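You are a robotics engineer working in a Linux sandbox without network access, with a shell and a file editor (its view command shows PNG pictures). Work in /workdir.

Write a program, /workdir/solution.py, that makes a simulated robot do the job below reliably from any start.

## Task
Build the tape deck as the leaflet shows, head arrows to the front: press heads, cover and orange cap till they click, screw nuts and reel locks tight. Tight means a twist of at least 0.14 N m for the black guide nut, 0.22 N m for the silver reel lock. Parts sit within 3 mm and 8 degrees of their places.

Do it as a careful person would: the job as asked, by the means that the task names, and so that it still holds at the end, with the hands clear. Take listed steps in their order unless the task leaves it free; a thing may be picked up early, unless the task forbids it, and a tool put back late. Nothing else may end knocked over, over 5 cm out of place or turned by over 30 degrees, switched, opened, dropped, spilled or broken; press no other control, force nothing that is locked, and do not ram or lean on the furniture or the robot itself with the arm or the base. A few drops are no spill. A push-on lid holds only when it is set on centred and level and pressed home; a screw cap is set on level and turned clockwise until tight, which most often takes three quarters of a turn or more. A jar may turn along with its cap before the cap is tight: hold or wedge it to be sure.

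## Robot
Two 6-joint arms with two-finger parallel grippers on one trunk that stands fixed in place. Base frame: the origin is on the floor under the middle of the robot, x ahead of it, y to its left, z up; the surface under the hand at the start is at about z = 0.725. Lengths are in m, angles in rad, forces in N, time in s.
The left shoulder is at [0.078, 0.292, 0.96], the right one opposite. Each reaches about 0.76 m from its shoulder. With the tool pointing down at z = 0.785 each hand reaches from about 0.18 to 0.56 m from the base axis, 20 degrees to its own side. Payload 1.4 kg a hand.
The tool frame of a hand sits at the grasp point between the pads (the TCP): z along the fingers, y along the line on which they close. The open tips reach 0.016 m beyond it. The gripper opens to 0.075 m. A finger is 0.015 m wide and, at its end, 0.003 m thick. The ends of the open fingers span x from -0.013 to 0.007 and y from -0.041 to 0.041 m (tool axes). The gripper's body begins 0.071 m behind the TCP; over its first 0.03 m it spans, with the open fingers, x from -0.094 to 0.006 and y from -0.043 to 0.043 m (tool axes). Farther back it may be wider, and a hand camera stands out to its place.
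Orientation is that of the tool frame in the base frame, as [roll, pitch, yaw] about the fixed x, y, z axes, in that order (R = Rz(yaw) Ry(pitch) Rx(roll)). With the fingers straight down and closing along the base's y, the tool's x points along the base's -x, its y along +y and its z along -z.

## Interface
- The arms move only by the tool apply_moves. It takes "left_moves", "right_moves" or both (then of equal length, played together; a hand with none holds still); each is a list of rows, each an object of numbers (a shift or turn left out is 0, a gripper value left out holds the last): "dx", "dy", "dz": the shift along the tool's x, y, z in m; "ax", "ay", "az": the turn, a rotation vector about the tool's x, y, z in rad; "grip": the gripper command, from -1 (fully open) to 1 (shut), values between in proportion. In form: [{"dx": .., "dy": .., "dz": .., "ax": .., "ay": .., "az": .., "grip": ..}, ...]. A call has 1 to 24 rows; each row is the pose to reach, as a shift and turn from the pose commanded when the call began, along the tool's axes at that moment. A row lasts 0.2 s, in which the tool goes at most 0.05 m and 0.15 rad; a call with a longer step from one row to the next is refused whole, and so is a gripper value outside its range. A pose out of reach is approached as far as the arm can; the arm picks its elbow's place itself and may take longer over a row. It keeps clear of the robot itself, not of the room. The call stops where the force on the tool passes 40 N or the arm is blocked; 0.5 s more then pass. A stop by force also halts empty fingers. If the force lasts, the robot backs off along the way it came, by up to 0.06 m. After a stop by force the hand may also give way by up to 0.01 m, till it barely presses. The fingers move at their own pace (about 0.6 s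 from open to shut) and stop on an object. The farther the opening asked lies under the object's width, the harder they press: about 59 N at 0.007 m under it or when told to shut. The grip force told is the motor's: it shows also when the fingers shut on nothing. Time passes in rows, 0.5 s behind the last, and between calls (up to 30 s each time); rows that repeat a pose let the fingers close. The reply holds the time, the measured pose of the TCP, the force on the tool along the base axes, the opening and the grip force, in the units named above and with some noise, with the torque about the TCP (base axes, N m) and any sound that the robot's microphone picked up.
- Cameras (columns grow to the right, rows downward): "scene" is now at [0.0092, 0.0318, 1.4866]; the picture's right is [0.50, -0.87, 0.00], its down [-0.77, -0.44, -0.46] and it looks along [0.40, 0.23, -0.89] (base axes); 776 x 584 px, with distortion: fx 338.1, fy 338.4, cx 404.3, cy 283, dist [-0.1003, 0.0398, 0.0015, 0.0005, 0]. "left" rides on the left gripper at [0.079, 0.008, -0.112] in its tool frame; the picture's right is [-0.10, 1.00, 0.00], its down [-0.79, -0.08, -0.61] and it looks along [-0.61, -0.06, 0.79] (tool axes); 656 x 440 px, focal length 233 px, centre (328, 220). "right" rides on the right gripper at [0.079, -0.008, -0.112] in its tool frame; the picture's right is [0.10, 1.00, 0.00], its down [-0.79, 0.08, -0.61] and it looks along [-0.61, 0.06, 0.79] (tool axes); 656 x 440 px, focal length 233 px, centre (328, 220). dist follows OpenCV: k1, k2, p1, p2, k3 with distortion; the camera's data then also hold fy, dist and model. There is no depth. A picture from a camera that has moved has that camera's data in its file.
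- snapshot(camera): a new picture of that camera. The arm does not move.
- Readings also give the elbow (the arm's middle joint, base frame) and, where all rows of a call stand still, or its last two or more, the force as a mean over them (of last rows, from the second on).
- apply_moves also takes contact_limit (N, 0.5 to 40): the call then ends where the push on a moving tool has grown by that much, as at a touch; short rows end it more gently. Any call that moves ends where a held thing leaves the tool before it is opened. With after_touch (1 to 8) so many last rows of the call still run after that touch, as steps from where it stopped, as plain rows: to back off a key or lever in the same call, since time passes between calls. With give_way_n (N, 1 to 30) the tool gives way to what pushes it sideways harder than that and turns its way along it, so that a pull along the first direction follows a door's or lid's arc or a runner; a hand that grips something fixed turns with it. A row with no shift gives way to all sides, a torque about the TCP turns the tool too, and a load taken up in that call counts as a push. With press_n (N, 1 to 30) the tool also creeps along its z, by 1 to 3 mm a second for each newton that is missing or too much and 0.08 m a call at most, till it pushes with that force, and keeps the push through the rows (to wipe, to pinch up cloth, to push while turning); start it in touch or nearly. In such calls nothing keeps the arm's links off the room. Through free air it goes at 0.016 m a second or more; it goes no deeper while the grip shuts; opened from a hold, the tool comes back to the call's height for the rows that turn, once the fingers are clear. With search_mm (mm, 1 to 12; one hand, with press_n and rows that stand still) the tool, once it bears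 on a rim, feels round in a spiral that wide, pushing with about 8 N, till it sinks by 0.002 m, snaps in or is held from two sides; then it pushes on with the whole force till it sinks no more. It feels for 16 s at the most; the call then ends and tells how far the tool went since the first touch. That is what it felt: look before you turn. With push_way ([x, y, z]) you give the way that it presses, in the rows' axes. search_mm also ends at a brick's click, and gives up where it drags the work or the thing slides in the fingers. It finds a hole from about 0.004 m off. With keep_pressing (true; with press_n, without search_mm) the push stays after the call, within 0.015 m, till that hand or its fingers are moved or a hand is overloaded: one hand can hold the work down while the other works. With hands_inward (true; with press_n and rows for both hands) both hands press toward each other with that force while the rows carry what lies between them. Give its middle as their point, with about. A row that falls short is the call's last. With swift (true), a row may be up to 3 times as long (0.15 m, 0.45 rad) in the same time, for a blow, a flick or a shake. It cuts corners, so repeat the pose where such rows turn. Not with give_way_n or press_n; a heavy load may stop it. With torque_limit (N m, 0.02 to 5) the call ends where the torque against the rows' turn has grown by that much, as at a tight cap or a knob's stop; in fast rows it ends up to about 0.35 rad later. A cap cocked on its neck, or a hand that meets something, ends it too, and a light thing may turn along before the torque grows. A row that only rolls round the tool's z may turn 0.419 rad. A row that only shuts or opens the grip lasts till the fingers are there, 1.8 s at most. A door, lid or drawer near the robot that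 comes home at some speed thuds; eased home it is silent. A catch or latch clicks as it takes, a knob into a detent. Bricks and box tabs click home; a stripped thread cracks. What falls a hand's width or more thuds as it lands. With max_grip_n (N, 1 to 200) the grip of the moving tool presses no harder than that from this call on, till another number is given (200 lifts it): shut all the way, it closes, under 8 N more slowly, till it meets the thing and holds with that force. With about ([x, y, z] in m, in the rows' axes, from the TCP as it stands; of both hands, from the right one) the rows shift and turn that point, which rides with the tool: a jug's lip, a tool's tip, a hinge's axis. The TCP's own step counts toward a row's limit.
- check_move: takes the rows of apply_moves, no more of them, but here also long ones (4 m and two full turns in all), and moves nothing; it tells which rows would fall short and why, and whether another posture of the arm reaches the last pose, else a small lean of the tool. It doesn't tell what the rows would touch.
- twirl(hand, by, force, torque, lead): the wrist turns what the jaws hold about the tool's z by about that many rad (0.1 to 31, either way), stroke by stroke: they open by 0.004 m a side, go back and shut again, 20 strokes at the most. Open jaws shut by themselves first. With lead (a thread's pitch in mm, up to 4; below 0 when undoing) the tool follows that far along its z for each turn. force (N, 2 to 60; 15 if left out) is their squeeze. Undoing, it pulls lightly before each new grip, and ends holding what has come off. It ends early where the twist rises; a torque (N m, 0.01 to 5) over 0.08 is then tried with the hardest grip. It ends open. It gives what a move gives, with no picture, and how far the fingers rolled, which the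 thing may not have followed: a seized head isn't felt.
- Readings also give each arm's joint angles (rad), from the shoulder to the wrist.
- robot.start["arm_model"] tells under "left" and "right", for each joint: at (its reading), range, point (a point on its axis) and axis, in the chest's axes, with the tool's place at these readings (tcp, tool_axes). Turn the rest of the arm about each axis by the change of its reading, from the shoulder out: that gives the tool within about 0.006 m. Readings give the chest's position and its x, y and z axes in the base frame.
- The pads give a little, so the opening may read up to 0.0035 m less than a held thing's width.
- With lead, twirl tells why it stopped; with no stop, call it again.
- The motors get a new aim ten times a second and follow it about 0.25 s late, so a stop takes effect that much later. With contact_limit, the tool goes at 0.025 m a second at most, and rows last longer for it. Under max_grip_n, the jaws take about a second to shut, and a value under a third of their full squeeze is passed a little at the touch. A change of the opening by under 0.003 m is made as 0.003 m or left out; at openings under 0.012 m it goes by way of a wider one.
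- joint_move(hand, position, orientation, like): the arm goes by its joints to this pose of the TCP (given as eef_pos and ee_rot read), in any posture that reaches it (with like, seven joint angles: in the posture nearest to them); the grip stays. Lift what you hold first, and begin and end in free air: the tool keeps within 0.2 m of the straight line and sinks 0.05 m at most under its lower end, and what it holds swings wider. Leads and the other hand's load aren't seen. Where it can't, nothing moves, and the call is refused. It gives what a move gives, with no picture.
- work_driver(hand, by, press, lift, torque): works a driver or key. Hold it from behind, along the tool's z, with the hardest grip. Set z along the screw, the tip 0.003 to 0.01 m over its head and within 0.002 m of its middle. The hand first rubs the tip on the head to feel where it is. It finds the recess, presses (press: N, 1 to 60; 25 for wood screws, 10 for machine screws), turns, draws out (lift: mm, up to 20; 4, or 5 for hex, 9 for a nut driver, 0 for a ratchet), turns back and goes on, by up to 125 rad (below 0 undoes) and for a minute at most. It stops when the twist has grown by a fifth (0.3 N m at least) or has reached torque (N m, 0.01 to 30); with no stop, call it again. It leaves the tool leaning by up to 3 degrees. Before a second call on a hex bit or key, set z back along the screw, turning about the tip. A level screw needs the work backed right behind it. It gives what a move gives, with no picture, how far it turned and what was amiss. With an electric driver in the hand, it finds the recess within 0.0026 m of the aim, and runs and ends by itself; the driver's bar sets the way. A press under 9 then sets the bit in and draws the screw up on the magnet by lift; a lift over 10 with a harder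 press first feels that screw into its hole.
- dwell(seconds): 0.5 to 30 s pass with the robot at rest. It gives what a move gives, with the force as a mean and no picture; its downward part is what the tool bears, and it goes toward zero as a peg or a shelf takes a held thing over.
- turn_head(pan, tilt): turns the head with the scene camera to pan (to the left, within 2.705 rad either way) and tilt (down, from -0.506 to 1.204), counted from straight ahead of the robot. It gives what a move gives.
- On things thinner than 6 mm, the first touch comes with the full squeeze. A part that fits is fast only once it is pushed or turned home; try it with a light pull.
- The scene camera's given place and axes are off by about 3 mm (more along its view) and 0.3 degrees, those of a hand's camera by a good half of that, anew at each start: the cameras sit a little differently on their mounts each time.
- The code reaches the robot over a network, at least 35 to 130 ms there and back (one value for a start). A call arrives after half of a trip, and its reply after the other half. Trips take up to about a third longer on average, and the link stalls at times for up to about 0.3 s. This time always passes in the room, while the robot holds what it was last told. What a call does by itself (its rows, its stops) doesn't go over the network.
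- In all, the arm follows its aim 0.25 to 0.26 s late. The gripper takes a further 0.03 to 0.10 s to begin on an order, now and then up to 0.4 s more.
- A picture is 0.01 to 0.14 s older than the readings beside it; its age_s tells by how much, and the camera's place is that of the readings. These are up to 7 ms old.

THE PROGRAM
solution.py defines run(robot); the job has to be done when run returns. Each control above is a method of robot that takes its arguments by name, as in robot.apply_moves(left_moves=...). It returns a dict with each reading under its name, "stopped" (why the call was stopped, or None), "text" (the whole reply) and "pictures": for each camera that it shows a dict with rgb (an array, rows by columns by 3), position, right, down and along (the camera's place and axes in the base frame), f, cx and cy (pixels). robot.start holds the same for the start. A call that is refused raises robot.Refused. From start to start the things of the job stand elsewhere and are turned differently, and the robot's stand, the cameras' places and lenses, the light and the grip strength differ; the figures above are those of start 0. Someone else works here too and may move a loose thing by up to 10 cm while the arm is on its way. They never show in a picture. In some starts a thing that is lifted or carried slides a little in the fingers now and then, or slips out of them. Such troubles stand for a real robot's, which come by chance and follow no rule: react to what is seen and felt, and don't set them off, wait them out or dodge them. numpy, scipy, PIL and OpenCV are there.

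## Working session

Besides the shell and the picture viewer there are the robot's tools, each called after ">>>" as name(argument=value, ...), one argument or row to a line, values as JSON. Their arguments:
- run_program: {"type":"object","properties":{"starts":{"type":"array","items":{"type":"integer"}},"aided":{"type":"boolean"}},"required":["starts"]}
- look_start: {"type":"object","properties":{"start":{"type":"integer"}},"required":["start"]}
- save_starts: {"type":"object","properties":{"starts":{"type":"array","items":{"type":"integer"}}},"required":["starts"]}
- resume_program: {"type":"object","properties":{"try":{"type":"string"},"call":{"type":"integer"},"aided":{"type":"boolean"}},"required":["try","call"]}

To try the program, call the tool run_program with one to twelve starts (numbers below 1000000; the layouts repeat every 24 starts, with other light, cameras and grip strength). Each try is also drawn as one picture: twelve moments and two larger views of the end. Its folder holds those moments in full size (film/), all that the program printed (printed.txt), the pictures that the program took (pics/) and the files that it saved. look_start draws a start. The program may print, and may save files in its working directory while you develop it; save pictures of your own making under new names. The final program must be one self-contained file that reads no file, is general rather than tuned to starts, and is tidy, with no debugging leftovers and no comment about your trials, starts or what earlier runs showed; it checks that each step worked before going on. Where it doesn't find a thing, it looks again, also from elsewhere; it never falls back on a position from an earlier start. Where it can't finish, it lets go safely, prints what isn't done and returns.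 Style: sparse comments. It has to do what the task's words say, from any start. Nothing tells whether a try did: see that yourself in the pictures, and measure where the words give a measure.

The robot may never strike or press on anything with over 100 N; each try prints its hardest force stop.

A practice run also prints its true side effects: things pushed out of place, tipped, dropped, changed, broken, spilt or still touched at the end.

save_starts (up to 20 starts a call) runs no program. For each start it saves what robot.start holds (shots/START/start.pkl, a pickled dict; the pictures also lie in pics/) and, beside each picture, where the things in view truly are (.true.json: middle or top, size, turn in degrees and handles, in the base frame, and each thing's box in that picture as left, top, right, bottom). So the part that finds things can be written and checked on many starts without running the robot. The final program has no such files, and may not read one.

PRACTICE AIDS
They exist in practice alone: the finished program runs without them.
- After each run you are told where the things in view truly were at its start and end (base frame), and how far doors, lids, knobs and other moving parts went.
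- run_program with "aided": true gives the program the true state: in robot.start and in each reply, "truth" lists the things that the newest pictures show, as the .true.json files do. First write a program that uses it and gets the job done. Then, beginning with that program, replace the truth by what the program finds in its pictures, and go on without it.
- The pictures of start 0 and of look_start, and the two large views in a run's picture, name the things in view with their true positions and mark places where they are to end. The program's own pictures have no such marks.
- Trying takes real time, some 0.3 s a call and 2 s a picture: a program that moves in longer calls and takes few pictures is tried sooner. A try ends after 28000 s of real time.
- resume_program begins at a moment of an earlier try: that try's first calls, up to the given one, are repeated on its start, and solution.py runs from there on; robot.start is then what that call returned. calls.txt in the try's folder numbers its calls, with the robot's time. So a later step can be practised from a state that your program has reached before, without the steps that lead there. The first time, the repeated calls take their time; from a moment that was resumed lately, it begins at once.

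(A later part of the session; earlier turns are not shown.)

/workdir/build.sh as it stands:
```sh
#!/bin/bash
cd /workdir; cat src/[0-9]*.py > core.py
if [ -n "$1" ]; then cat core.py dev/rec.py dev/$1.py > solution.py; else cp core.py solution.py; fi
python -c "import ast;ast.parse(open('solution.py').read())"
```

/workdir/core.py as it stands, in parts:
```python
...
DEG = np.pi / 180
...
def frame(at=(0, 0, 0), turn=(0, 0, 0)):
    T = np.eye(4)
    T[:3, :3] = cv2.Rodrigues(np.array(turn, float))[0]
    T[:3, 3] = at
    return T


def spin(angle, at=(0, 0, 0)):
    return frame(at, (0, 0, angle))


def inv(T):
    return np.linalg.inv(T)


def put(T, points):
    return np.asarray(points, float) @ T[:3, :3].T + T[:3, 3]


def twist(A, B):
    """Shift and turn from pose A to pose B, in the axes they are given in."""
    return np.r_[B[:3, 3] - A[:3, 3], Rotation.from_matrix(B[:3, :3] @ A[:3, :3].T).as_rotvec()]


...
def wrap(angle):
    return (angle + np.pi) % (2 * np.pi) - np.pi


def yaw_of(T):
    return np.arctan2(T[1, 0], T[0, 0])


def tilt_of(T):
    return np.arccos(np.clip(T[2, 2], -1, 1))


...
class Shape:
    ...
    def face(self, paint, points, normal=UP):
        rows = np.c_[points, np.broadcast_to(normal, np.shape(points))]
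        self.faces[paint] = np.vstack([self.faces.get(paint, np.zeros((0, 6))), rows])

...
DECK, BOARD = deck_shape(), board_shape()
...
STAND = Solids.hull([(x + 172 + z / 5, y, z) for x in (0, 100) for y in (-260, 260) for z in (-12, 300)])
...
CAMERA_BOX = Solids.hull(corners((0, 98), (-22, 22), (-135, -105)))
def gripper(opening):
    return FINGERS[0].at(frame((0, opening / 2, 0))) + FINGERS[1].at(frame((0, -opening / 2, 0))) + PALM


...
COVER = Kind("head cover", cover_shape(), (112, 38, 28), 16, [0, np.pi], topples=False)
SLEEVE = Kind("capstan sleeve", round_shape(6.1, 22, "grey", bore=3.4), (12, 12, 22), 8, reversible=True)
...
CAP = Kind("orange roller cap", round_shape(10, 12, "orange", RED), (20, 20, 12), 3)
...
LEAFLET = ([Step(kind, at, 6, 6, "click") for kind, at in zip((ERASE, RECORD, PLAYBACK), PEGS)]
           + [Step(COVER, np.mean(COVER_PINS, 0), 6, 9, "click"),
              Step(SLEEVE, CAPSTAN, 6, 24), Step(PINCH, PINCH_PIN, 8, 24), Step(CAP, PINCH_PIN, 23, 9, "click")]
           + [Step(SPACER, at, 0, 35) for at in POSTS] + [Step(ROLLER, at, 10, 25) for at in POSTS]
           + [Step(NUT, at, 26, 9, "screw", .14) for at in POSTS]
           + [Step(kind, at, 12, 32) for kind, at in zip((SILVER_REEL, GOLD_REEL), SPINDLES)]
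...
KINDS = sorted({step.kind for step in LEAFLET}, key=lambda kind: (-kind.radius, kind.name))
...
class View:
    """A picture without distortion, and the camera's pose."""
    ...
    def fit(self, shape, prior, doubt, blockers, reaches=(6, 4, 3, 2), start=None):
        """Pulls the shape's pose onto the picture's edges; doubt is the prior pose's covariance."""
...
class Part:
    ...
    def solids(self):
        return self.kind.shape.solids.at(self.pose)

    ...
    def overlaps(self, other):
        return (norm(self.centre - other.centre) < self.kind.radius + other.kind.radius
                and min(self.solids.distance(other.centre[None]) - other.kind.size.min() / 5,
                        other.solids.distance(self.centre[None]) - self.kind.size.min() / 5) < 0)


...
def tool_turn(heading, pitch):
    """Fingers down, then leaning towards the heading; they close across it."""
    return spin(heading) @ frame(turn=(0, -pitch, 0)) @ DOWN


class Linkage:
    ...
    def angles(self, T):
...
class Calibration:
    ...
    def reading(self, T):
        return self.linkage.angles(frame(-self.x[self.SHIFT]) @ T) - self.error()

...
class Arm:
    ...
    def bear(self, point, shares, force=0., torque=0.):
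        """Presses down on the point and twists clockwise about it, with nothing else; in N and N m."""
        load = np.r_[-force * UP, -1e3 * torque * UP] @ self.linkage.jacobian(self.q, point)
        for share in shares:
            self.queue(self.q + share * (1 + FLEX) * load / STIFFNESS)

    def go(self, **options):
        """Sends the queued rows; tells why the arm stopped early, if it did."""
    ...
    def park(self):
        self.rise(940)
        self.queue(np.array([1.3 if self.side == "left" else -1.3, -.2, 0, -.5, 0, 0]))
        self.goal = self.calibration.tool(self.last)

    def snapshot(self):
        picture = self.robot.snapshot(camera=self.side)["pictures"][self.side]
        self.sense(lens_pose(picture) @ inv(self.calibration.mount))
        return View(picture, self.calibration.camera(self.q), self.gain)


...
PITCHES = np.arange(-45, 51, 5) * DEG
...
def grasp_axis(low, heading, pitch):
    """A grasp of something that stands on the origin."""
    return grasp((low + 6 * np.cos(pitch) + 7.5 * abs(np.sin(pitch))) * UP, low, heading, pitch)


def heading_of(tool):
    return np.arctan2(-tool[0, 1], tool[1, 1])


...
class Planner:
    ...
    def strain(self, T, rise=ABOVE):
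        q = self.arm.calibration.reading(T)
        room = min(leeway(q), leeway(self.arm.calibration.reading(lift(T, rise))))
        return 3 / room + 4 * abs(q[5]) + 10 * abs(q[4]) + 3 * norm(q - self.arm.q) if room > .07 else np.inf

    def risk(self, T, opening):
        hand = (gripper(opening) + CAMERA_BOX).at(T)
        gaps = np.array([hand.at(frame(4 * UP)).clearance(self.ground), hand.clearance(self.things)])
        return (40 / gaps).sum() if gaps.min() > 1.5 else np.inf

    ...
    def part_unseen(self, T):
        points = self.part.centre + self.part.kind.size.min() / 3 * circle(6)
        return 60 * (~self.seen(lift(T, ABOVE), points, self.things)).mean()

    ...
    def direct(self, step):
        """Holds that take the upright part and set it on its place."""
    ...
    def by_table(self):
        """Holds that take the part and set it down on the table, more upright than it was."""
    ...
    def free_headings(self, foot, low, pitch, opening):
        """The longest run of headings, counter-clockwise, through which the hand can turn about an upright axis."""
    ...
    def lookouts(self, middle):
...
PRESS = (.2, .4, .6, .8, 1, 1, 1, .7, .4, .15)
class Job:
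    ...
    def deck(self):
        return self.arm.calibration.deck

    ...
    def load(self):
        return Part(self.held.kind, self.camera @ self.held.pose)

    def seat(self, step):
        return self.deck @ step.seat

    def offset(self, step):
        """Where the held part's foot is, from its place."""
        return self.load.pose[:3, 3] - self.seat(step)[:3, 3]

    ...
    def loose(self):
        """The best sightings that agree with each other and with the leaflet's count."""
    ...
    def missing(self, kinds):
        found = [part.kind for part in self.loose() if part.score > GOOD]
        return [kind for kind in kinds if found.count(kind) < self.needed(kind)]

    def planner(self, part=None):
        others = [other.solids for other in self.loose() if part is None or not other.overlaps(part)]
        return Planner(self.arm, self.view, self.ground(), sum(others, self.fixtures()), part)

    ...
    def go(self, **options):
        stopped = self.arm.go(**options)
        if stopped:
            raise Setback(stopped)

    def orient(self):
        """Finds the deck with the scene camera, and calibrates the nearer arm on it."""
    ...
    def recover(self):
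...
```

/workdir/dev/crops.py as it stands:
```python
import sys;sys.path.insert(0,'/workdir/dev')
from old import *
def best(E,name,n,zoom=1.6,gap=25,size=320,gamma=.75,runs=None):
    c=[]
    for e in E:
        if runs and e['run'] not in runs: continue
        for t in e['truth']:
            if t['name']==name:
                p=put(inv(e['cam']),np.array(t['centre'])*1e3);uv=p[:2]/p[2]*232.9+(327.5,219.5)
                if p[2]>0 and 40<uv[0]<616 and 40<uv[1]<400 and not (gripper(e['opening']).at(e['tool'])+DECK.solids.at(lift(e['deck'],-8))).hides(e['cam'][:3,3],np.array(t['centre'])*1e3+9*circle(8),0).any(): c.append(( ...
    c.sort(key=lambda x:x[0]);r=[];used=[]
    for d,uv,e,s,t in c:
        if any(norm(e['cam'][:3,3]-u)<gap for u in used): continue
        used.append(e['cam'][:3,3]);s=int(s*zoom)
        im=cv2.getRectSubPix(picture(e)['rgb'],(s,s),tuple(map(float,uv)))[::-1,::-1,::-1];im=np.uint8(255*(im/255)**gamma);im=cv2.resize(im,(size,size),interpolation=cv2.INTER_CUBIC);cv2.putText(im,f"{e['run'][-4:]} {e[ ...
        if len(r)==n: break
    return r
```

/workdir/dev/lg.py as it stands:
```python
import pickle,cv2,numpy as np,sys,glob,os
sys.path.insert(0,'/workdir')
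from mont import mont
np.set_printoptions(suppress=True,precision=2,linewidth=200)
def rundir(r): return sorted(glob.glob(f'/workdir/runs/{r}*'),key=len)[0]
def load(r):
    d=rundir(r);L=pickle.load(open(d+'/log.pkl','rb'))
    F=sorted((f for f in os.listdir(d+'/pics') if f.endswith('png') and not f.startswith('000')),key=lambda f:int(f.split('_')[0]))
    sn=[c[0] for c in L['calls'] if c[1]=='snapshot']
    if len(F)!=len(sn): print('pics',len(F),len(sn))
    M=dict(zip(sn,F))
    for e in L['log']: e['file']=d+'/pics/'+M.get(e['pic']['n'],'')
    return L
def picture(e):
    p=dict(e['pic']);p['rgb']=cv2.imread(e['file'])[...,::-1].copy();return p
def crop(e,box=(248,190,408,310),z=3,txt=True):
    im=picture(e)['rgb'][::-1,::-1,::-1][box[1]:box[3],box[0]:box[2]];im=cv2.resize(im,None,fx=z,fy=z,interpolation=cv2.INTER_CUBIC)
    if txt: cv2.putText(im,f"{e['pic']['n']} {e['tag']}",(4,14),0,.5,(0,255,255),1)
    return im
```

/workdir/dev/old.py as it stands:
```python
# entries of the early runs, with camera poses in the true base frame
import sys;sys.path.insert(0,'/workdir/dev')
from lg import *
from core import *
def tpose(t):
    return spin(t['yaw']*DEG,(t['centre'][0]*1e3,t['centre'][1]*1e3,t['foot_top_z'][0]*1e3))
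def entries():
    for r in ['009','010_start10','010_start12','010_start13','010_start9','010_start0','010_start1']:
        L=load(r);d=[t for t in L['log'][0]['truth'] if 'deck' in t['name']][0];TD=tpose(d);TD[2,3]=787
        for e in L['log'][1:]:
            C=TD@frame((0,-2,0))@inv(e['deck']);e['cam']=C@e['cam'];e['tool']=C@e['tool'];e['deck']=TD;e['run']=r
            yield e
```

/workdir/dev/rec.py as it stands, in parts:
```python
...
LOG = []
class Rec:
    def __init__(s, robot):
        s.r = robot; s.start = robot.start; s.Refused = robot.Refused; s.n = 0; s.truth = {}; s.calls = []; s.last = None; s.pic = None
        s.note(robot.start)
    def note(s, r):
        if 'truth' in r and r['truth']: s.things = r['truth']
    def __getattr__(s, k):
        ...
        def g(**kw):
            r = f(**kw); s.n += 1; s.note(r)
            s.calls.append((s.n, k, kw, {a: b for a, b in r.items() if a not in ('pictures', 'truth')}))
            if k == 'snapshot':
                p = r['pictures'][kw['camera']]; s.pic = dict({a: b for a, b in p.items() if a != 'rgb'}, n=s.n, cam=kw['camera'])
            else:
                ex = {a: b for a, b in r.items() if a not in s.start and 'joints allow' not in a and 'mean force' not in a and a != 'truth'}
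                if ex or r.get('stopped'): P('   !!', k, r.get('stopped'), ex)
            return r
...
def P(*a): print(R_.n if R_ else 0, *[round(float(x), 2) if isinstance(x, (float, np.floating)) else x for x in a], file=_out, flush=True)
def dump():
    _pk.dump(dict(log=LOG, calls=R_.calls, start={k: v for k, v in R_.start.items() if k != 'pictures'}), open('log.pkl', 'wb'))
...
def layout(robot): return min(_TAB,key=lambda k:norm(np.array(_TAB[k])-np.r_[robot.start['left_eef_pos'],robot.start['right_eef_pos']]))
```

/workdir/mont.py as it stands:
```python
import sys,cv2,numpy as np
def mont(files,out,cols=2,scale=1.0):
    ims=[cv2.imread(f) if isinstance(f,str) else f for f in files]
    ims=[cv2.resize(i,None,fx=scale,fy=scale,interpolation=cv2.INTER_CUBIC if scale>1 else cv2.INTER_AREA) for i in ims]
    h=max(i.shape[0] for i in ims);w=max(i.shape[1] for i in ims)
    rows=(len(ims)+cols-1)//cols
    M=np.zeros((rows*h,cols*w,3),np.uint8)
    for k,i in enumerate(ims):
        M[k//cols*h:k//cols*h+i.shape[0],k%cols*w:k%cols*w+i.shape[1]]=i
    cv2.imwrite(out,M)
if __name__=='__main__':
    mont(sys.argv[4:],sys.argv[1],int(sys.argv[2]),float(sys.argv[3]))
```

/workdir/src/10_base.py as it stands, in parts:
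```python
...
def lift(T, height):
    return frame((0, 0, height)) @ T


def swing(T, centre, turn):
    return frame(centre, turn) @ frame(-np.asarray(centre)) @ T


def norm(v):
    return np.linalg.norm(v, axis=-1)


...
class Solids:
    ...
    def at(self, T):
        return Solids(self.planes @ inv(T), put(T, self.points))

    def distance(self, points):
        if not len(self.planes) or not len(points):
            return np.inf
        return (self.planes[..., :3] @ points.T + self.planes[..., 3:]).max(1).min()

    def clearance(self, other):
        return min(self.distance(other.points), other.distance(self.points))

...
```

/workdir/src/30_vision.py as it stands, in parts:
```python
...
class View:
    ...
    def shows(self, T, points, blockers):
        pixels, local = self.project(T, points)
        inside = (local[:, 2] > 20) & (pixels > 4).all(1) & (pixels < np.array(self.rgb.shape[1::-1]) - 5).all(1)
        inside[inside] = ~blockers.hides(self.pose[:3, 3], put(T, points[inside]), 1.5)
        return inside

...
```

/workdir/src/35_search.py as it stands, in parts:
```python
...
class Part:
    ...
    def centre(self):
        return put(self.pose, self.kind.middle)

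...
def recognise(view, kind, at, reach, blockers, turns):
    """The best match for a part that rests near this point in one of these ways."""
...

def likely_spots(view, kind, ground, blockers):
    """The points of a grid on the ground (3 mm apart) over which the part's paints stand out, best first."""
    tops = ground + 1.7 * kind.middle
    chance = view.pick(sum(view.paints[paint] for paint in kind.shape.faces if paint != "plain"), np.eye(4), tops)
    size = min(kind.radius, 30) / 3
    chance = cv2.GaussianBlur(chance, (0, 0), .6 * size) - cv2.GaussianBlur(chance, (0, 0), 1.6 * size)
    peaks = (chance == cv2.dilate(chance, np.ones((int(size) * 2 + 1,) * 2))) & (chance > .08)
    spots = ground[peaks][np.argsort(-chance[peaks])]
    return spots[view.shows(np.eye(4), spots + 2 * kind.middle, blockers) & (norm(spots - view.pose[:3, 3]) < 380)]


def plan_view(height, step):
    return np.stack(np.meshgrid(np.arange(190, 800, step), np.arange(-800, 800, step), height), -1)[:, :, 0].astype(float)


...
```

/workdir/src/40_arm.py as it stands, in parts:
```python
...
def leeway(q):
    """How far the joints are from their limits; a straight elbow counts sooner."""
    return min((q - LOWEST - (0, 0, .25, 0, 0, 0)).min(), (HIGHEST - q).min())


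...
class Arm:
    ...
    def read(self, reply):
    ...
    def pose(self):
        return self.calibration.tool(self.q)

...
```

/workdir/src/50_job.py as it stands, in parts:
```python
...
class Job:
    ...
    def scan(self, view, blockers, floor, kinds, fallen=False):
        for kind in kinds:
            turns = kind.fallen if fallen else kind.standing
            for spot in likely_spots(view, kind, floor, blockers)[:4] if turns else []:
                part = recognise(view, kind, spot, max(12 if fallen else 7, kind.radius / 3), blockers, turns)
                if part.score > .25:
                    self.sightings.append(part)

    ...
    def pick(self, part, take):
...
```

View /workdir/v/a.png

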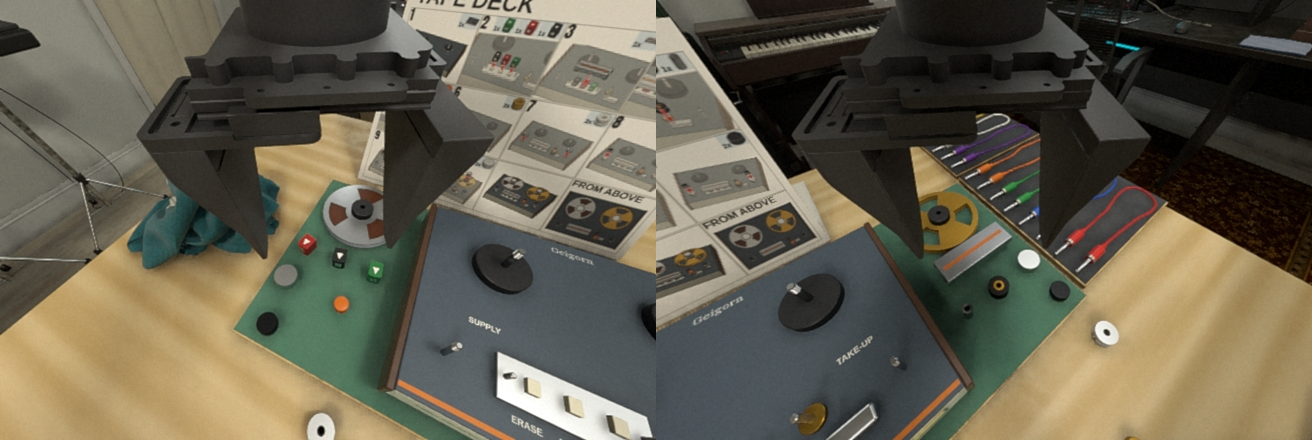

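```bash
cd /workdir && python - <<'E'
s=open('src/35_search.py').read()
a=s.index('def likely_spots');b=s.index('def plan_view')
s=s[:a]+'''def likely_spots(view, kind, floor, blockers):
    """The points of a grid (3 mm apart) over which the paints of the part's top stand out, best first."""
    paints = [paint for paint, face in kind.shape.faces.items() if paint != "plain" and face[:, 2].max() > kind.size[2] - 1]
    chance = view.pick(sum(view.paints[paint] for paint in paints), np.eye(4), floor + 1.7 * kind.middle)
    size = min(kind.size[0] / 2, 30) / 3
    chance = cv2.GaussianBlur(chance, (0, 0), .6 * size) - cv2.GaussianBlur(chance, (0, 0), 1.6 * size)
    peaks = (chance == cv2.dilate(chance, np.ones((int(size) * 2 + 1,) * 2))) & (chance > .08)
    spots = floor[peaks][np.argsort(-chance[peaks])]
    near = norm(spots - view.pose[:3, 3]) < 380 + 2 * kind.radius
    return spots[near & view.shows(np.eye(4), spots + 2 * kind.middle, blockers)]


'''+s[b:]
open('src/35_search.py','w').write(s)
s=open('src/50_job.py').read()
s=s.replace('''            for spot in likely_spots(view, kind, floor, blockers)[:4] if turns else []:
                part = recognise(view, kind, spot, max(12 if fallen else 7, kind.radius / 3), blockers, turns)
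                if part.score > .25:
''','''            for spot in likely_spots(view, kind, floor, blockers)[:5 if kind.turns else 9] if turns else []:
                part = recognise(view, kind, spot, max(12 if fallen else 7, kind.size[0] / 5), blockers, turns)
                if part.score > .25 and blockers.distance(part.centre[None]) > 3:
''')
open('src/50_job.py','w').write(s)
E
./build.sh; python /tmp/c.py 0 > /tmp/o0 & python /tmp/c.py 1 > /tmp/o1; wait; cat /tmp/o0 /tmp/o1 | sed 's/near [a-z ]*//g'
```

```text
009 time 7.7 [1.04 1.01 1.01] 64
    headcove 0.98 ?? [512.   0. 752.] 50; guidroll 1.01 1; goldreel 0.84 2; pincroll 0.96 2; guidnut 0.98 1; erashead 0.92 1 y-1; silvreel 0.77 0; recohead 0.86 1 y2; reellock 0.83 1; playhead 0.85 1 y0; reellock 0.80 4; brasspac 0.91 6; brasspac 0.79 1; guidroll 0.65 1; guidnut 0.64 2; rollcap 0.67 ?? [451. 510. 742.] 64; capsslee 0.74 2
    missing []
010_start12 time 4.0 [1.12 1.14 1.13] 42
    headcove 0.92 ?? [512.   1. 752.] 60; reellock 0.94 3; goldreel 0.84 2; reellock 0.93 1; guidroll 0.91 2; playhead 0.85 1 y-2; recohead 0.83 1 y2; brasspac 0.90 0; brasspac 0.88 4; guidnut 0.77 1; guidroll 0.73 1; silvreel 0.58 1; erashead 0.66 1 y-2; rollcap 0.63 ?? [452. 510. 743.] 63; guidnut 0.58 2; pincroll 0.53 2; capsslee 0.60 1
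    missing []
010_start9 time 3.9 [1.05 1.02 1.01] 40
    headcove 0.96 1 y-180; reellock 0.94 1; goldreel 0.84 1; reellock 0.91 3; silvreel 0.78 2; pincroll 0.87 1; guidroll 0.86 2; playhead 0.83 1 y1; erashead 0.83 2 y-2; recohead 0.78 3 y2; rollcap 0.81 ?? [452. 561. 743.] 64; guidnut 0.76 2; brasspac 0.76 1; guidnut 0.62 1; capsslee 0.59 1; guidroll 0.31 ?? [395. -57. 734.] 57; brasspac 0.42 ?? [445. 260. 798.] 89
    missing ['guide roller', 'brass spacer']
010_start1 time 3.8 [1.02 1.03 1.06] 38
    goldreel 0.84 2; pincroll 0.94 1; reellock 0.90 1; reellock 0.87 2; guidroll 0.88 2; silvreel 0.74 1; guidnut 0.89 1; brasspac 0.96 2; brasspac 0.95 1; erashead 0.81 1 y5; headcove 0.67 ?? [512.   1. 752.] 60; recohead 0.77 1 y1; guidroll 0.78 1; playhead 0.75 1 y1; rollcap 0.79 ?? [452. 510. 743.] 55; guidnut 0.65 2; capsslee 0.70 1
    missing []
010_start10 time 4.4 [1.19 1.12 1.13] 35
    reellock 0.94 1; goldreel 0.84 1; reellock 0.93 1; pincroll 0.95 1; guidnut 0.96 1; guidroll 0.86 2; silvreel 0.72 2; headcove 0.69 1 y-180; playhead 0.79 1 y-1; recohead 0.76 1 y-4; rollcap 0.79 ?? [452. 510. 743.] 63; erashead 0.71 1 y0; guidnut 0.65 1; capsslee 0.66 1; brasspac 0.42 ?? [450. 207. 798.] 88; guidroll 0.28 ?? [ 395. -107.  733.] 57
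    missing ['guide roller', 'brass spacer']
010_start13 time 4.1 [1.06 1.14 1.18] 35
    guidroll 1.01 2; reellock 0.94 2; guidnut 0.97 1; goldreel 0.81 2; pincroll 0.93 1; silvreel 0.81 2; reellock 0.89 1; headcove 0.69 ?? [512.   1. 752.] 59; recohead 0.80 2 y1; playhead 0.78 1 y-1; erashead 0.75 1 y1; brasspac 0.82 2; rollcap 0.76 ?? [452. 510. 743.] 63; brasspac 0.79 3; guidnut 0.64 2; capsslee 0.68 1; guidroll 0.28 ?? [ 395. -102.  733.] 31
    missing ['guide roller']
010_start0 time 4.1 [0.98 0.93 0.89] 39
    reellock 0.93 2; guidnut 0.98 1; goldreel 0.83 2; reellock 0.92 3; pincroll 0.90 2; guidroll 0.89 4; guidroll 0.85 2; headcove 0.63 ?? [512.   1. 752.] 60; playhead 0.69 1 y-1; recohead 0.67 2 y2; guidnut 0.64 2; rollcap 0.69 ?? [452. 511. 743.] 63; erashead 0.59 1 y2; capsslee 0.72 1; silvreel 0.43 2; brasspac 0.59 2; brasspac 0.25 ?? [448. 354. 798.] 105
    missing ['full silver reel', 'brass spacer']
```

```bash
cd /workdir && cat > dev/trace.py <<'E'

import traceback as _tb
def _u(e): return np.array(e) / [1, 1, 1, DEG, DEG, DEG]
class Traced(Job):
    tag = 'start'; step = None
    def true(s, kind, near):
        """true centre (my frame), yaw, tilt"""
        things = getattr(s.robot, 'things', None)
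        if not things: return None
        for t in things:
            if 'deck' in t['name']: s.TD = spin(t['yaw'] * DEG, (t['centre'][0] * 1e3, t['centre'][1] * 1e3, t['centre'][2] * 1e3 + 3))
        if not hasattr(s, 'TD'): return None
        C = s.deck @ inv(s.TD); c = [(put(C, np.array(t['centre']) * 1e3), t) for t in things if t['name'] == kind.name]
        if not c: return None
        p, t = min(c, key=lambda x: norm(x[0] - near))
        return p, t['yaw'] * DEG + yaw_of(C), t['tilt']
    def err(s, part):
        t = s.true(part.kind, part.centre)
        if t is None: return ''
        return f"true-est {(t[0] - part.centre).round(1)} yaw {wrap(t[1] - yaw_of(part.pose)) / DEG:.0f} tilt {t[2]}/{tilt_of(part.pose) / DEG:.0f}"
    def align(s):
        before = s.arm.pose; fit = Job.align(s); s.fit = fit
        LOG.append(dict(tag=s.tag, pic=s.robot.pic, truth=getattr(s.robot, 'things', None), q=s.arm.q, tool=s.arm.pose, cam=s.camera, deck=s.deck, board=s.board, opening=s.arm.opening, hits=fit.hits, share=fit.share,
                        aligned=s.aligned, aim=s.arm.aim, gain=s.arm.gain, done=[LEAFLET.index(x) for x in s.done], step=s.step, held=s.held and (s.held.kind.name, s.held.pose)))
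        P('   look', s.tag, fit.hits, fit.share, '' if s.aligned else 'NOT ALIGNED', twist(before, s.arm.pose)[:3])
        return fit
    def survey(s, kinds, near=None):
        s.tag = 'survey'; Job.survey(s, kinds, near)
        P('SURVEY', [k.name for k in s.missing(kinds)], '; '.join(f"{p.kind.name} {p.score:.2f} {p.centre.round()} t{tilt_of(p.pose) / DEG:.0f}" for p in s.loose()))
    def inspect(s, part):
        s.tag = 'above'; r = Job.inspect(s, part)
        P(' inspect', r and f"{r.score:.2f} moved {(r.centre - part.centre).round(1)} {s.err(r)}", [(p.kind.name, round(float(p.score), 2)) for p in s.sightings if p.overlaps(part) and p is not r]); return r
    def approach(s, step):
        r = part, take, place, direct = Job.approach(s, step); c = s.arm.calibration
        P(' plan', direct, part.centre.round(), 'pitch', np.arccos(-take.pose[2, 2]) / DEG, 'take', take.cost, take.opening, (c.reading(take.pose) / DEG).round(), 'place', place.cost, place.opening, (c.reading(place.pose) / DEG).round()); return r
    def pick(s, part, take):
        s.tag = 'pick'; Job.pick(s, part, take); P(' picked', s.arm.opening, 'tool-take', twist(take.pose, s.arm.pose)[:3])
    def watch_load(s, *a):
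        old = s.load; Job.watch_load(s, *a); LOG[-1]['held'] = (s.held.kind.name, s.held.pose); LOG[-1]['taken'] = s.taken
        P('  load', s.held.score, 'change', (s.load.centre - old.centre).round(1), s.err(s.load), 'offset', s.offset(LEAFLET[s.step]).round(1) if s.tag == 'hover' else '')
    def line_up(s, step, turn, aside, *a):
        s.tag = 'hover'; Job.line_up(s, step, turn, aside, *a); s.aside = aside
    def peck(s, step):
        d = Job.peck(s, step); P(' PECK', s.aside.round(1), 'depth', d, 'offset', s.offset(step), 'F', s.arm.force)
        if DEEP: s.peek('peck')
        return d
    def peek(s, tag):
        step = LEAFLET[s.step]; q = s.arm.q; v = s.arm.snapshot(); t = s.true(step.kind, s.seat(step)[:3, 3])
        LOG.append(dict(tag=tag, pic=s.robot.pic, truth=getattr(s.robot, 'things', None), q=s.arm.q, tool=s.arm.pose, cam=s.camera, deck=s.deck, board=s.board, opening=s.arm.opening, gain=s.arm.gain, done=[LEAFLET.index(x) for x in s.done], step=s.step, held=s.held and (s.held.kind.name, s.held.pose)))
        if t: P('   truth', tag, (t[0] - put(s.seat(step), step.kind.middle)).round(1), round(t[1] / DEG), t[2])
    def press(s, step, force):
        Job.press(s, step, force); P(' PRESS', force, repr(s.arm.heard), s.offset(step))
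    def lower(s, step):
        Job.lower(s, step); P(' lowered', s.offset(step), s.arm.force)
    def stroked(s, step, stopped):
        P(' STROKE', bool(stopped), 'M', s.arm.torque, 'F', s.arm.force, 'heading', heading_of(s.arm.pose) / DEG, 'pads', put(s.arm.pose, (0, 0, 10)) - s.seat(step)[:3, 3], s.arm.opening, s.arm.heard)
        if DEEP: s.peek('stroke')
    def sitting(s, step):
        s.tag = 'after'; p = Job.sitting(s, step); t = s.true(step.kind, p.centre)
        P(' SITS', step.kind.name, p.score, twist(s.seat(step), p.pose)[:3], 'truth', t and ((t[0] - put(s.seat(step), step.kind.middle)).round(1), round(wrap(t[1] - yaw_of(s.deck)) / DEG), t[2])); return p
    def mount(s, step):
        s.step = LEAFLET.index(step); P('==', s.step, step.kind.name, 'clock', s.robot.clock, 'cpu', _time.process_time()); Job.mount(s, step)
    def setback(s, e): P('SETBACK', e); print('setback', s.step, str(e)[:60])
DEEP = False
def traced(robot, job, body):
    global R_
    R_ = robot = Rec(robot)
    try: body(job(robot))
    except Exception: P(_tb.format_exc()); print(_tb.format_exc()[-500:])
    P('END', robot.clock, _time.process_time()); dump()
E
python - <<'E'
s=open('/workdir/dev/rec.py').read()
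s=s.replace("s.pic = None\n","s.pic = None; s.clock = 0\n")
s=s.replace("s.n += 1; s.note(r)","s.n += 1; s.note(r); s.clock = r.get('clock', s.clock)")
open('/workdir/dev/rec.py','w').write(s)
E
cat > build.sh <<'E'
#!/bin/bash
cd /workdir; cat src/[0-9]*.py > core.py
if [ -n "$1" ]; then cat core.py dev/rec.py dev/trace.py dev/$1.py > solution.py; else cp core.py solution.py; fi
python -c "import ast;ast.parse(open('solution.py').read())"
E
cat > dev/e3.py <<'E'

DEEP = True
class J(Traced):
    def tighten(s, step, foot):
        arm = s.arm; arm.heard = ''
        for k in range(12):
            before = heading_of(arm.pose)
            arm.bear(foot, (.5, 1, 1), force=1, torque=step.torque + .2)
            s.go(max_grip_n=40); d = wrap(before - heading_of(arm.pose)) / DEG
            P('  twist', d, arm.torque, arm.force, arm.heard)
            if d < .3: s.peek('tight'); return True
        s.peek('nottight'); return False
def run(robot):
    def body(job):
        lay = layout(robot); P('layout', lay)
        first = {7: [0, 1, 2, 3], 12: [4, 5, 6], 13: [7, 9, 11], 9: [13, 15], 0: [8, 10, 12], 1: [14, 16], 3: [4, 2, 5, 6], 2: [7, 9, 1], 6: [8, 10, 1], 11: [7, 8, 0, 1], 22: [7, 8, 9, 10]}[lay]
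        job.orient(); job.last_seen = None; job.survey(KINDS)
        for i in first:
            step = LEAFLET[i]
            for attempt in range(2):
                try: job.mount(step); break
                except Setback as e: job.setback(e); job.recover()
            job.todo.remove(step); job.done.append(step)
        job.arm.park(); job.go()
    traced(robot, J, body)
E
./build.sh e3
cat > dev/plans.py <<'E'
# plans for every step of a layout, from the truth
import sys;sys.path.insert(0,'/workdir/dev')
from old import *
import json,time,types
def world(n):
    st=pickle.load(open(f'/workdir/shots/{n}/start.pkl','rb'));T=[]
    for c in('scene','left','right'):
        for t in json.load(open(f'/workdir/shots/{n}/pics/000_{c}.true.json'))['things']:
            if not any(t['centre']==u['centre'] for u in T): T.append(t)
    J=Job(types.SimpleNamespace(start=st));J.arm=J.arms[0];D=tpose([t for t in T if 'deck' in t['name']][0]);D[2,3]=787;J.arm.calibration.deck=D
    y=320 if D[1,3]>300 else 270;J.board=frame((520,y,737));J.view=View(st['pictures']['left']);K={k.name:k for k in KINDS}
    for t in T:
        if t['name'] in K:
            k=K[t['name']];R=spin(t['yaw']*DEG)@frame(turn=(TIP[0]*t['tilt']*DEG,TIP[1]*t['tilt']*DEG,0));J.sightings.append(Part(k,frame(np.array(t['centre'])*1e3)@R@frame(-k.middle)))
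    for k,p in((COVER,(511,y-268,737)),(CAP,(452,y+240,737))):
        if not any(s.kind is k for s in J.sightings): J.sightings.append(Part(k,spin(-np.pi/2,p)))
    J.arm.q=J.arm.linkage.angles(frame((440,300,880))@tool_turn(0,0))
    return J
TIP=(1,0)
if __name__=='__main__':
  for n in map(int,sys.argv[1:]):
    J=world(n);t0=time.time();print('layout',n,len(list(J.planner().lookouts(J.board[:3,3]))),round(time.time()-t0,1))
    for step in LEAFLET:
        parts=[p for p in J.loose() if p.kind is step.kind];t0=time.time()
        if parts:
            part=min(parts,key=lambda p:norm(p.centre-J.seat(step)[:3,3]));pl=J.planner(part);take,place=pl.direct(step) if part.upright else (None,None);d=take is not None
            if not d: take,place=pl.by_table()
            c=J.arm.calibration;pit=lambda T:round(np.arcsin(T[:3,2]@spin(heading_of(T))[:3,0])/DEG)
            s=f"{d} p{pit(take.pose)}/{pit(place.pose)} {take.cost:.0f} {take.opening:.0f} {(c.reading(take.pose)/DEG).round()} | {place.cost:.0f} {place.opening:.0f} {(c.reading(place.pose)/DEG).round()}" if take else 'NONE'
            J.sightings.remove(part)
        else: s='-'
        if step.fixing=='screw':
            pl=J.planner();s+=' runs '+str([len(pl.free_headings(J.seat(step)[:3,3],4,p,step.kind.size[0]+22)) for p in PITCHES[PITCHES>=0]])
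        print('  ',step.kind.name[-12:],s,round(time.time()-t0,1));J.done.append(J.todo.pop(0))
E
python dev/plans.py 3 > /tmp/o0 & python dev/plans.py 22; wait; cat /tmp/o0
```

```text
layout 22 53 0.2
   k erase head True p-5/-5 44 40 [  26.   70.  -44.  -27.    5. -104.] | 32 40 [ -4.  46. -12. -29.   0.  -3.] 0.1
    record head True p30/30 35 36 [ 41.  69. -42. -45. -25. -52.] | 67 25 [-11.  39.  -0. -36.  30.  95.] 0.1
   layback head True p0/0 40 40 [  23.   63.  -31.  -32.   -0. -105.] | 34 40 [ -5.  56. -30. -25.  -0.  -2.] 0.1
   head cover True p10/10 102 56 [-30.  69. -45. -28.  -9. -60.] | 25 56 [ -4.  37.   0. -47.  -0.  -3.] 0.1
   pstan sleeve True p10/10 18 30 [-20.  57. -20. -47.  -0.  -2.] | 41 24 [ -3.  59. -38. -31.  -1.  -4.] 0.1
   pinch roller True p15/15 22 46 [-32.  50.  -6. -59.   0.   2.] | 39 46 [ -6.  56. -30. -38.  -8. -30.] 0.2
   e roller cap True p15/15 20 38 [ 34.  52.  -9. -58.  -1.  -3.] | 40 38 [ -6.  55. -32. -35.  -8. -30.] 0.1
   brass spacer True p5/5 34 32 [-33.  41.  14. -60.   2.  29.] | 34 32 [ -4.  24.  25. -55.  -0.  -3.] 1.8
   brass spacer True p30/30 28 32 [  39.   17.   64. -111.    3.    6.] | 39 32 [ -5.  56. -28. -59.  -1.  -2.] 0.4
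   guide roller True p0/0 23 44 [-40.  40.  20. -60.  -0.  -7.] | 33 44 [ -4.  28.  19. -47.  -0.  -3.] 0.0
   guide roller True p30/30 25 44 [  48.   31.   39. -101.    0.    0.] | 36 44 [ -5.  56. -28. -58.  -1.  -2.] 0.1
   ck guide nut True p0/0 27 43 [-45.  65. -34. -31.  -0. -22.] | 31 43 [ -4.  26.  17. -43.  -0.  -3.] runs [25, 23, 23, 23, 21, 21, 21, 19, 19, 19, 17] 0.6
   ck guide nut True p30/30 21 43 [ 45.  40.  17. -87.   4.   7.] | 39 43 [ -5.  55. -30. -55.  -1.  -2.] runs [0, 0, 0, 0, 0, 7, 9, 11, 13, 13, 13] 0.7
    silver reel True p35/35 23 54 [ 28.  69. -39. -64.   1.   2.] | 29 54 [ 15.  14.  41. -90.  -4.  -6.] 0.1
   ty gold reel True p30/30 25 54 [-24.  69. -42. -57.  -3.  -5.] | 30 54 [  7.  47. -15. -62.   0.   0.] 0.0
   er reel lock True p0/0 38 49 [ 46.  68. -40. -28.   0. 104.] | 30 49 [ 13.  39.  -6. -33.  -0.  -5.] runs [25, 23, 23, 23, 23, 21, 21, 21, 19, 19, 19] 0.6
   er reel lock True p25/25 19 49 [-37.  49.  -3. -71.  -3.  -7.] | 34 49 [  7.  51. -27. -49.   0.   0.] runs [0, 0, 0, 0, 9, 13, 13, 15, 15, 15, 8] 0.7
layout 3 53 0.2
   k erase head True p10/10 27 36 [ 27.  67. -40. -36.  -3. -15.] | 31 36 [  4.  32.  10. -52.  -1.  -4.] 0.1
    record head True p20/20 30 36 [ 34.  66. -38. -41. -15. -47.] | 49 25 [  0.  24.  24. -68.   0.   0.] 0.1
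   layback head True p0/0 28 40 [ 26.  63. -31. -32.   0.  63.] | 36 40 [-11.  34.   9. -43.  -0. -79.] 0.1
   head cover True p25/25 96 56 [-30.  65. -38. -40. -21. -57.] | 42 56 [  5.  32.   9. -38. -25. -96.] 0.1
   pstan sleeve NONE 3.7
   pinch roller True p0/0 33 46 [-32.  65. -33. -32.   0.  77.] | 35 46 [-13.  40.  -1. -39.   0.  13.] 0.1
   e roller cap True p0/0 23 38 [ 28.  62. -27. -34.   0.   2.] | 32 38 [-15.  39.  -3. -36.  -0.  -0.] 0.0
   brass spacer True p20/20 37 32 [ 47.  42.  13. -70. -12. -37.] | 30 32 [ 15.  27.  22. -69.   0.   0.] 1.9
   brass spacer True p0/0 23 32 [-38.  51.  -6. -44.   0.   2.] | 37 32 [-24.  48. -15. -34.  -0.  -6.] 0.7
   guide roller True p0/0 24 44 [ 53.  59. -18. -41.   0.   1.] | 30 44 [ 15.  44.  -7. -36.   0.   0.] 0.0
   guide roller True p0/0 29 44 [-46.  58. -17. -42.   0.  41.] | 33 44 [-24.  48. -15. -33.  -0.  -6.] 0.0
   ck guide nut True p0/0 26 43 [ 38.  61. -26. -35.  -0. -23.] | 31 43 [ 15.  42.  -9. -33.   0.   0.] runs [23, 23, 23, 23, 23, 21, 21, 21, 19, 19, 19] 0.6
   ck guide nut True p5/5 29 43 [-43.  66. -38. -33.   2.  28.] | 32 43 [-23.  41.  -8. -38.  -1.  -7.] runs [23, 23, 23, 23, 23, 21, 21, 21, 19, 19, 19] 0.6
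    silver reel True p30/30 25 54 [ 23.  68. -39. -58.   3.   6.] | 30 54 [  7.  38.   1. -69.  -3.  -6.] 0.0
   ty gold reel True p35/35 29 54 [-29.  70. -43. -63.  -1.  -1.] | 31 54 [-13.  37.   5. -77.  -1.  -2.] 0.1
   er reel lock True p15/15 20 49 [ 37.  56. -18. -53.  -2.  -6.] | 34 49 [  6.  51. -29. -37.  -2.  -6.] runs [4, 6, 23, 21, 19, 19, 19, 19, 17, 17, 17] 0.6
   er reel lock True p15/15 25 49 [-42.  67. -39. -43.  -1.  -3.] | 38 49 [-13.  54. -34. -35.  -1.  -2.] runs [3, 3, 23, 19, 19, 19, 17, 17, 17, 17, 15] 0.7
```

```bash
cd /workdir && cat > /tmp/e.py <<'E'
import sys;sys.path.insert(0,'/workdir/dev')
from plans import *
J=world(3)
part=[p for p in J.loose() if p.kind is COVER][0];pl=J.planner(part);take,place=pl.direct(LEAFLET[3]);T=take.pose
print(part.centre,pl.strain(T),pl.risk(T,take.opening),pl.part_unseen(T))
part=[p for p in J.loose() if p.kind is SLEEVE][0];pl=J.planner(part);print(part.centre)
for p in (10,20,30,40,50):
  for h in (-60,-30,-15,0,15,30,60):
    T=frame(part.pose[:3,3])@grasp_axis(8,h*DEG,p*DEG);H=(gripper(24)+CAMERA_BOX).at(T)
    q=J.arm.calibration.reading(T)
    print(p,h,round(leeway(q),2),round(pl.strain(T),1),[round(H.clearance(x),1) for x in (DECK.solids.at(J.deck),STAND.at(J.board),pl.things)],pl.part_unseen(T))
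E
python /tmp/e.py
```

```text
[511.   2. 751.] 21.129179297009337 8.418956254024955 60.0
[655.  94. 748.]
10 -60 -0.25 inf [np.float64(2.5), np.float64(-23.3), np.float64(-23.3)] 0.0
10 -30 -0.25 inf [np.float64(8.2), np.float64(-35.9), np.float64(-35.9)] 0.0
10 -15 -0.25 inf [np.float64(10.9), np.float64(-32.9), np.float64(-32.9)] 20.0
10 0 -0.25 inf [np.float64(11.9), np.float64(-24.0), np.float64(-24.0)] 20.0
10 15 -0.25 inf [np.float64(7.8), np.float64(-32.9), np.float64(-32.9)] 0.0
10 30 -0.25 inf [np.float64(1.3), np.float64(-35.9), np.float64(-35.9)] 0.0
10 60 -0.25 inf [np.float64(-1.8), np.float64(-23.3), np.float64(-23.3)] 0.0
20 -60 -0.25 inf [np.float64(-3.9), np.float64(-13.0), np.float64(-13.0)] 0.0
20 -30 -0.25 inf [np.float64(3.2), np.float64(-20.0), np.float64(-20.0)] 60.0
20 -15 -0.25 inf [np.float64(8.0), np.float64(-15.5), np.float64(-15.5)] 60.0
20 0 -0.25 inf [np.float64(5.4), np.float64(-6.0), np.float64(-6.0)] 30.0
20 15 -0.25 inf [np.float64(1.2), np.float64(-15.5), np.float64(-15.5)] 0.0
20 30 -0.25 inf [np.float64(-1.3), np.float64(-20.0), np.float64(-20.0)] 0.0
20 60 -0.25 inf [np.float64(-1.6), np.float64(-13.0), np.float64(-13.0)] 0.0
30 -60 -0.25 inf [np.float64(-4.8), np.float64(-2.4), np.float64(-4.8)] 0.0
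30 -30 -0.25 inf [np.float64(-0.3), np.float64(-3.0), np.float64(-3.0)] 60.0
30 -15 -0.25 inf [np.float64(2.6), np.float64(3.1), np.float64(2.6)] 60.0
30 0 -0.25 inf [np.float64(-0.8), np.float64(13.2), np.float64(-0.8)] 30.0
30 15 -0.25 inf [np.float64(-3.9), np.float64(3.1), np.float64(-3.9)] 0.0
30 30 -0.25 inf [np.float64(-5.3), np.float64(-3.0), np.float64(-5.3)] 0.0
30 60 -0.25 inf [np.float64(-1.2), np.float64(-2.4), np.float64(-2.4)] 0.0
40 -60 -0.12 inf [np.float64(-8.6), np.float64(8.4), np.float64(-8.6)] 60.0
40 -30 0.45 12.8 [np.float64(-13.0), np.float64(14.5), np.float64(-13.0)] 60.0
40 -15 0.47 11.1 [np.float64(-8.2), np.float64(22.5), np.float64(-8.2)] 60.0
40 0 0.39 15.8 [np.float64(-8.2), np.float64(30.3), np.float64(-8.2)] 50.0
40 15 0.16 46.2 [np.float64(-5.2), np.float64(22.5), np.float64(-5.2)] 0.0
40 30 -0.25 inf [np.float64(-5.7), np.float64(14.5), np.float64(-5.7)] 0.0
40 60 -0.25 inf [np.float64(-0.6), np.float64(8.4), np.float64(-0.6)] 0.0
50 -60 0.42 20.4 [np.float64(-24.9), np.float64(18.8), np.float64(-24.9)] 60.0
50 -30 0.78 10.3 [np.float64(-24.9), np.float64(24.7), np.float64(-24.9)] 60.0
50 -15 0.8 8.7 [np.float64(-24.9), np.float64(27.4), np.float64(-24.9)] 60.0
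50 0 0.73 12.4 [np.float64(-19.0), np.float64(30.9), np.float64(-19.0)] 60.0
50 15 0.56 17.0 [np.float64(-9.4), np.float64(27.4), np.float64(-9.4)] 0.0
50 30 0.16 42.1 [np.float64(-6.2), np.float64(24.7), np.float64(-7.5)] 0.0
50 60 -0.25 inf [np.float64(0.1), np.float64(18.8), np.float64(0.1)] 0.0
```

```bash
cd /workdir && cat > /tmp/e.py <<'E'
import sys;sys.path.insert(0,'/workdir/dev')
from plans import *
for n in (3,8):
    J=world(n);part=[p for p in J.loose() if p.kind is SLEEVE][0];pl=J.planner(part);print(part.centre,J.deck[:3,3],yaw_of(J.deck)/DEG)
R=[]
for p in range(0,65,5):
  for h in range(-130,100,10):
   for r in range(-40,41,5):
    T=frame(part.pose[:3,3])@grasp_axis(10,h*DEG,p*DEG);c=put(T,(0,0,10));T=swing(T,c,r*DEG*T[:3,0])
    q=J.arm.calibration.reading(T);lw=min(leeway(q),leeway(J.arm.calibration.reading(lift(T,30))))
    if lw>0.0:
        H=(gripper(22)+CAMERA_BOX).at(T)
        R.append((p,h,r,lw,H.clearance(DECK.solids.at(J.deck)),H.clearance(STAND.at(J.board)),H.clearance(pl.things),pl.part_unseen(T)))
R=np.array(R)
for m in (0,5,10,15,20,25,30,40):
    S=R[(np.abs(R[:,2])==m)];print(m);print(S[np.argsort(-S[:,6])[:4]])
E
python /tmp/e.py
```

```text
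[655.  94. 748.] [510. 270. 787.] -90.0
[654. 100. 748.] [510. 270. 787.] -90.0
0
[[ 35.   -20.     0.     0.21  -0.57  11.39  -0.57  60.  ]
 [ 35.   -10.     0.     0.19  -0.9   17.28  -0.9   60.  ]
 [ 35.     0.     0.     0.1   -1.61  24.54  -1.61  60.  ]
 [ 40.    10.     0.     0.28  -4.39  27.2   -4.39  40.  ]]
5
[[ 35.   -20.    -5.     0.21   0.1   16.     0.1   60.  ]
 [ 35.   -10.    -5.     0.11  -0.9   20.99  -0.9   60.  ]
 [ 35.   -10.     5.     0.24  -0.97  13.27  -0.97  60.  ]
 [ 35.    10.     5.     0.16  -1.76  20.99  -1.76  60.  ]]
10
[[ 35.   -20.   -10.     0.19   0.49  20.33   0.49  60.  ]
 [ 35.   -30.   -10.     0.28  -1.57  17.62  -1.57  60.  ]
 [ 35.   -10.    10.     0.26  -3.22   8.99  -3.22  60.  ]
 [ 35.     0.    10.     0.31  -4.09  18.03  -4.09  60.  ]]
15
[[ 30.     0.    15.     0.01  -0.71   5.23  -0.71  60.  ]
 [ 35.   -30.   -15.     0.3   -1.37  22.56  -1.37  60.  ]
 [ 35.   -20.   -15.     0.13  -1.37  24.37  -1.37  60.  ]
 [ 30.   -40.   -15.     0.06  -2.03  13.76  -2.03  60.  ]]
20
[[ 30.   -40.   -20.     0.15   0.52  19.16   0.52  60.  ]
 [ 30.     0.    20.     0.09  -0.71   1.54  -0.71  60.  ]
 [ 35.   -20.   -20.     0.04  -2.32  28.07  -2.32  60.  ]
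 [ 30.   -50.   -20.     0.29  -3.79  21.79  -3.79  60.  ]]
25
[[ 30.   -40.   -25.     0.2    1.15  24.33   1.15  60.  ]
 [ 25.   -50.   -25.     0.09  -0.88  20.55  -0.88  60.  ]
 [ 30.     0.    25.     0.13  -0.71  -2.38  -2.38  60.  ]
 [ 30.   -50.   -25.     0.37  -2.68  26.41  -2.68  60.  ]]
30
[[  25.    -50.    -30.      0.2     1.3    26.22    1.3    60.  ]
 [  25.     10.     30.      0.12   -3.78   -0.57   -3.78   60.  ]
 [  15.   -130.    -30.      0.22   -3.8     7.88   -3.8     0.  ]
 [  10.     80.     30.      0.45   -3.86   25.43   -3.86    0.  ]]
40
[[ 20.   -50.   -40.     0.03   2.47  27.7    2.47  60.  ]
 [ 15.   -60.   -40.     0.2    0.88  26.58   0.88  60.  ]
 [ 20.   -60.   -40.     0.4    0.14  27.04   0.14  60.  ]
 [  5.   -70.   -40.     0.11  -1.85  25.7   -1.85  60.  ]]
```

```bash
cd /workdir && python - <<'E'
import cv2
from mont import mont
ims=[cv2.imread(f'shots/{n}/pics/000_scene.png')[130:330,400:640] for n in (3,8)]
mont(ims,'v/a.png',2,3)
E
```

```text
(no output)
```

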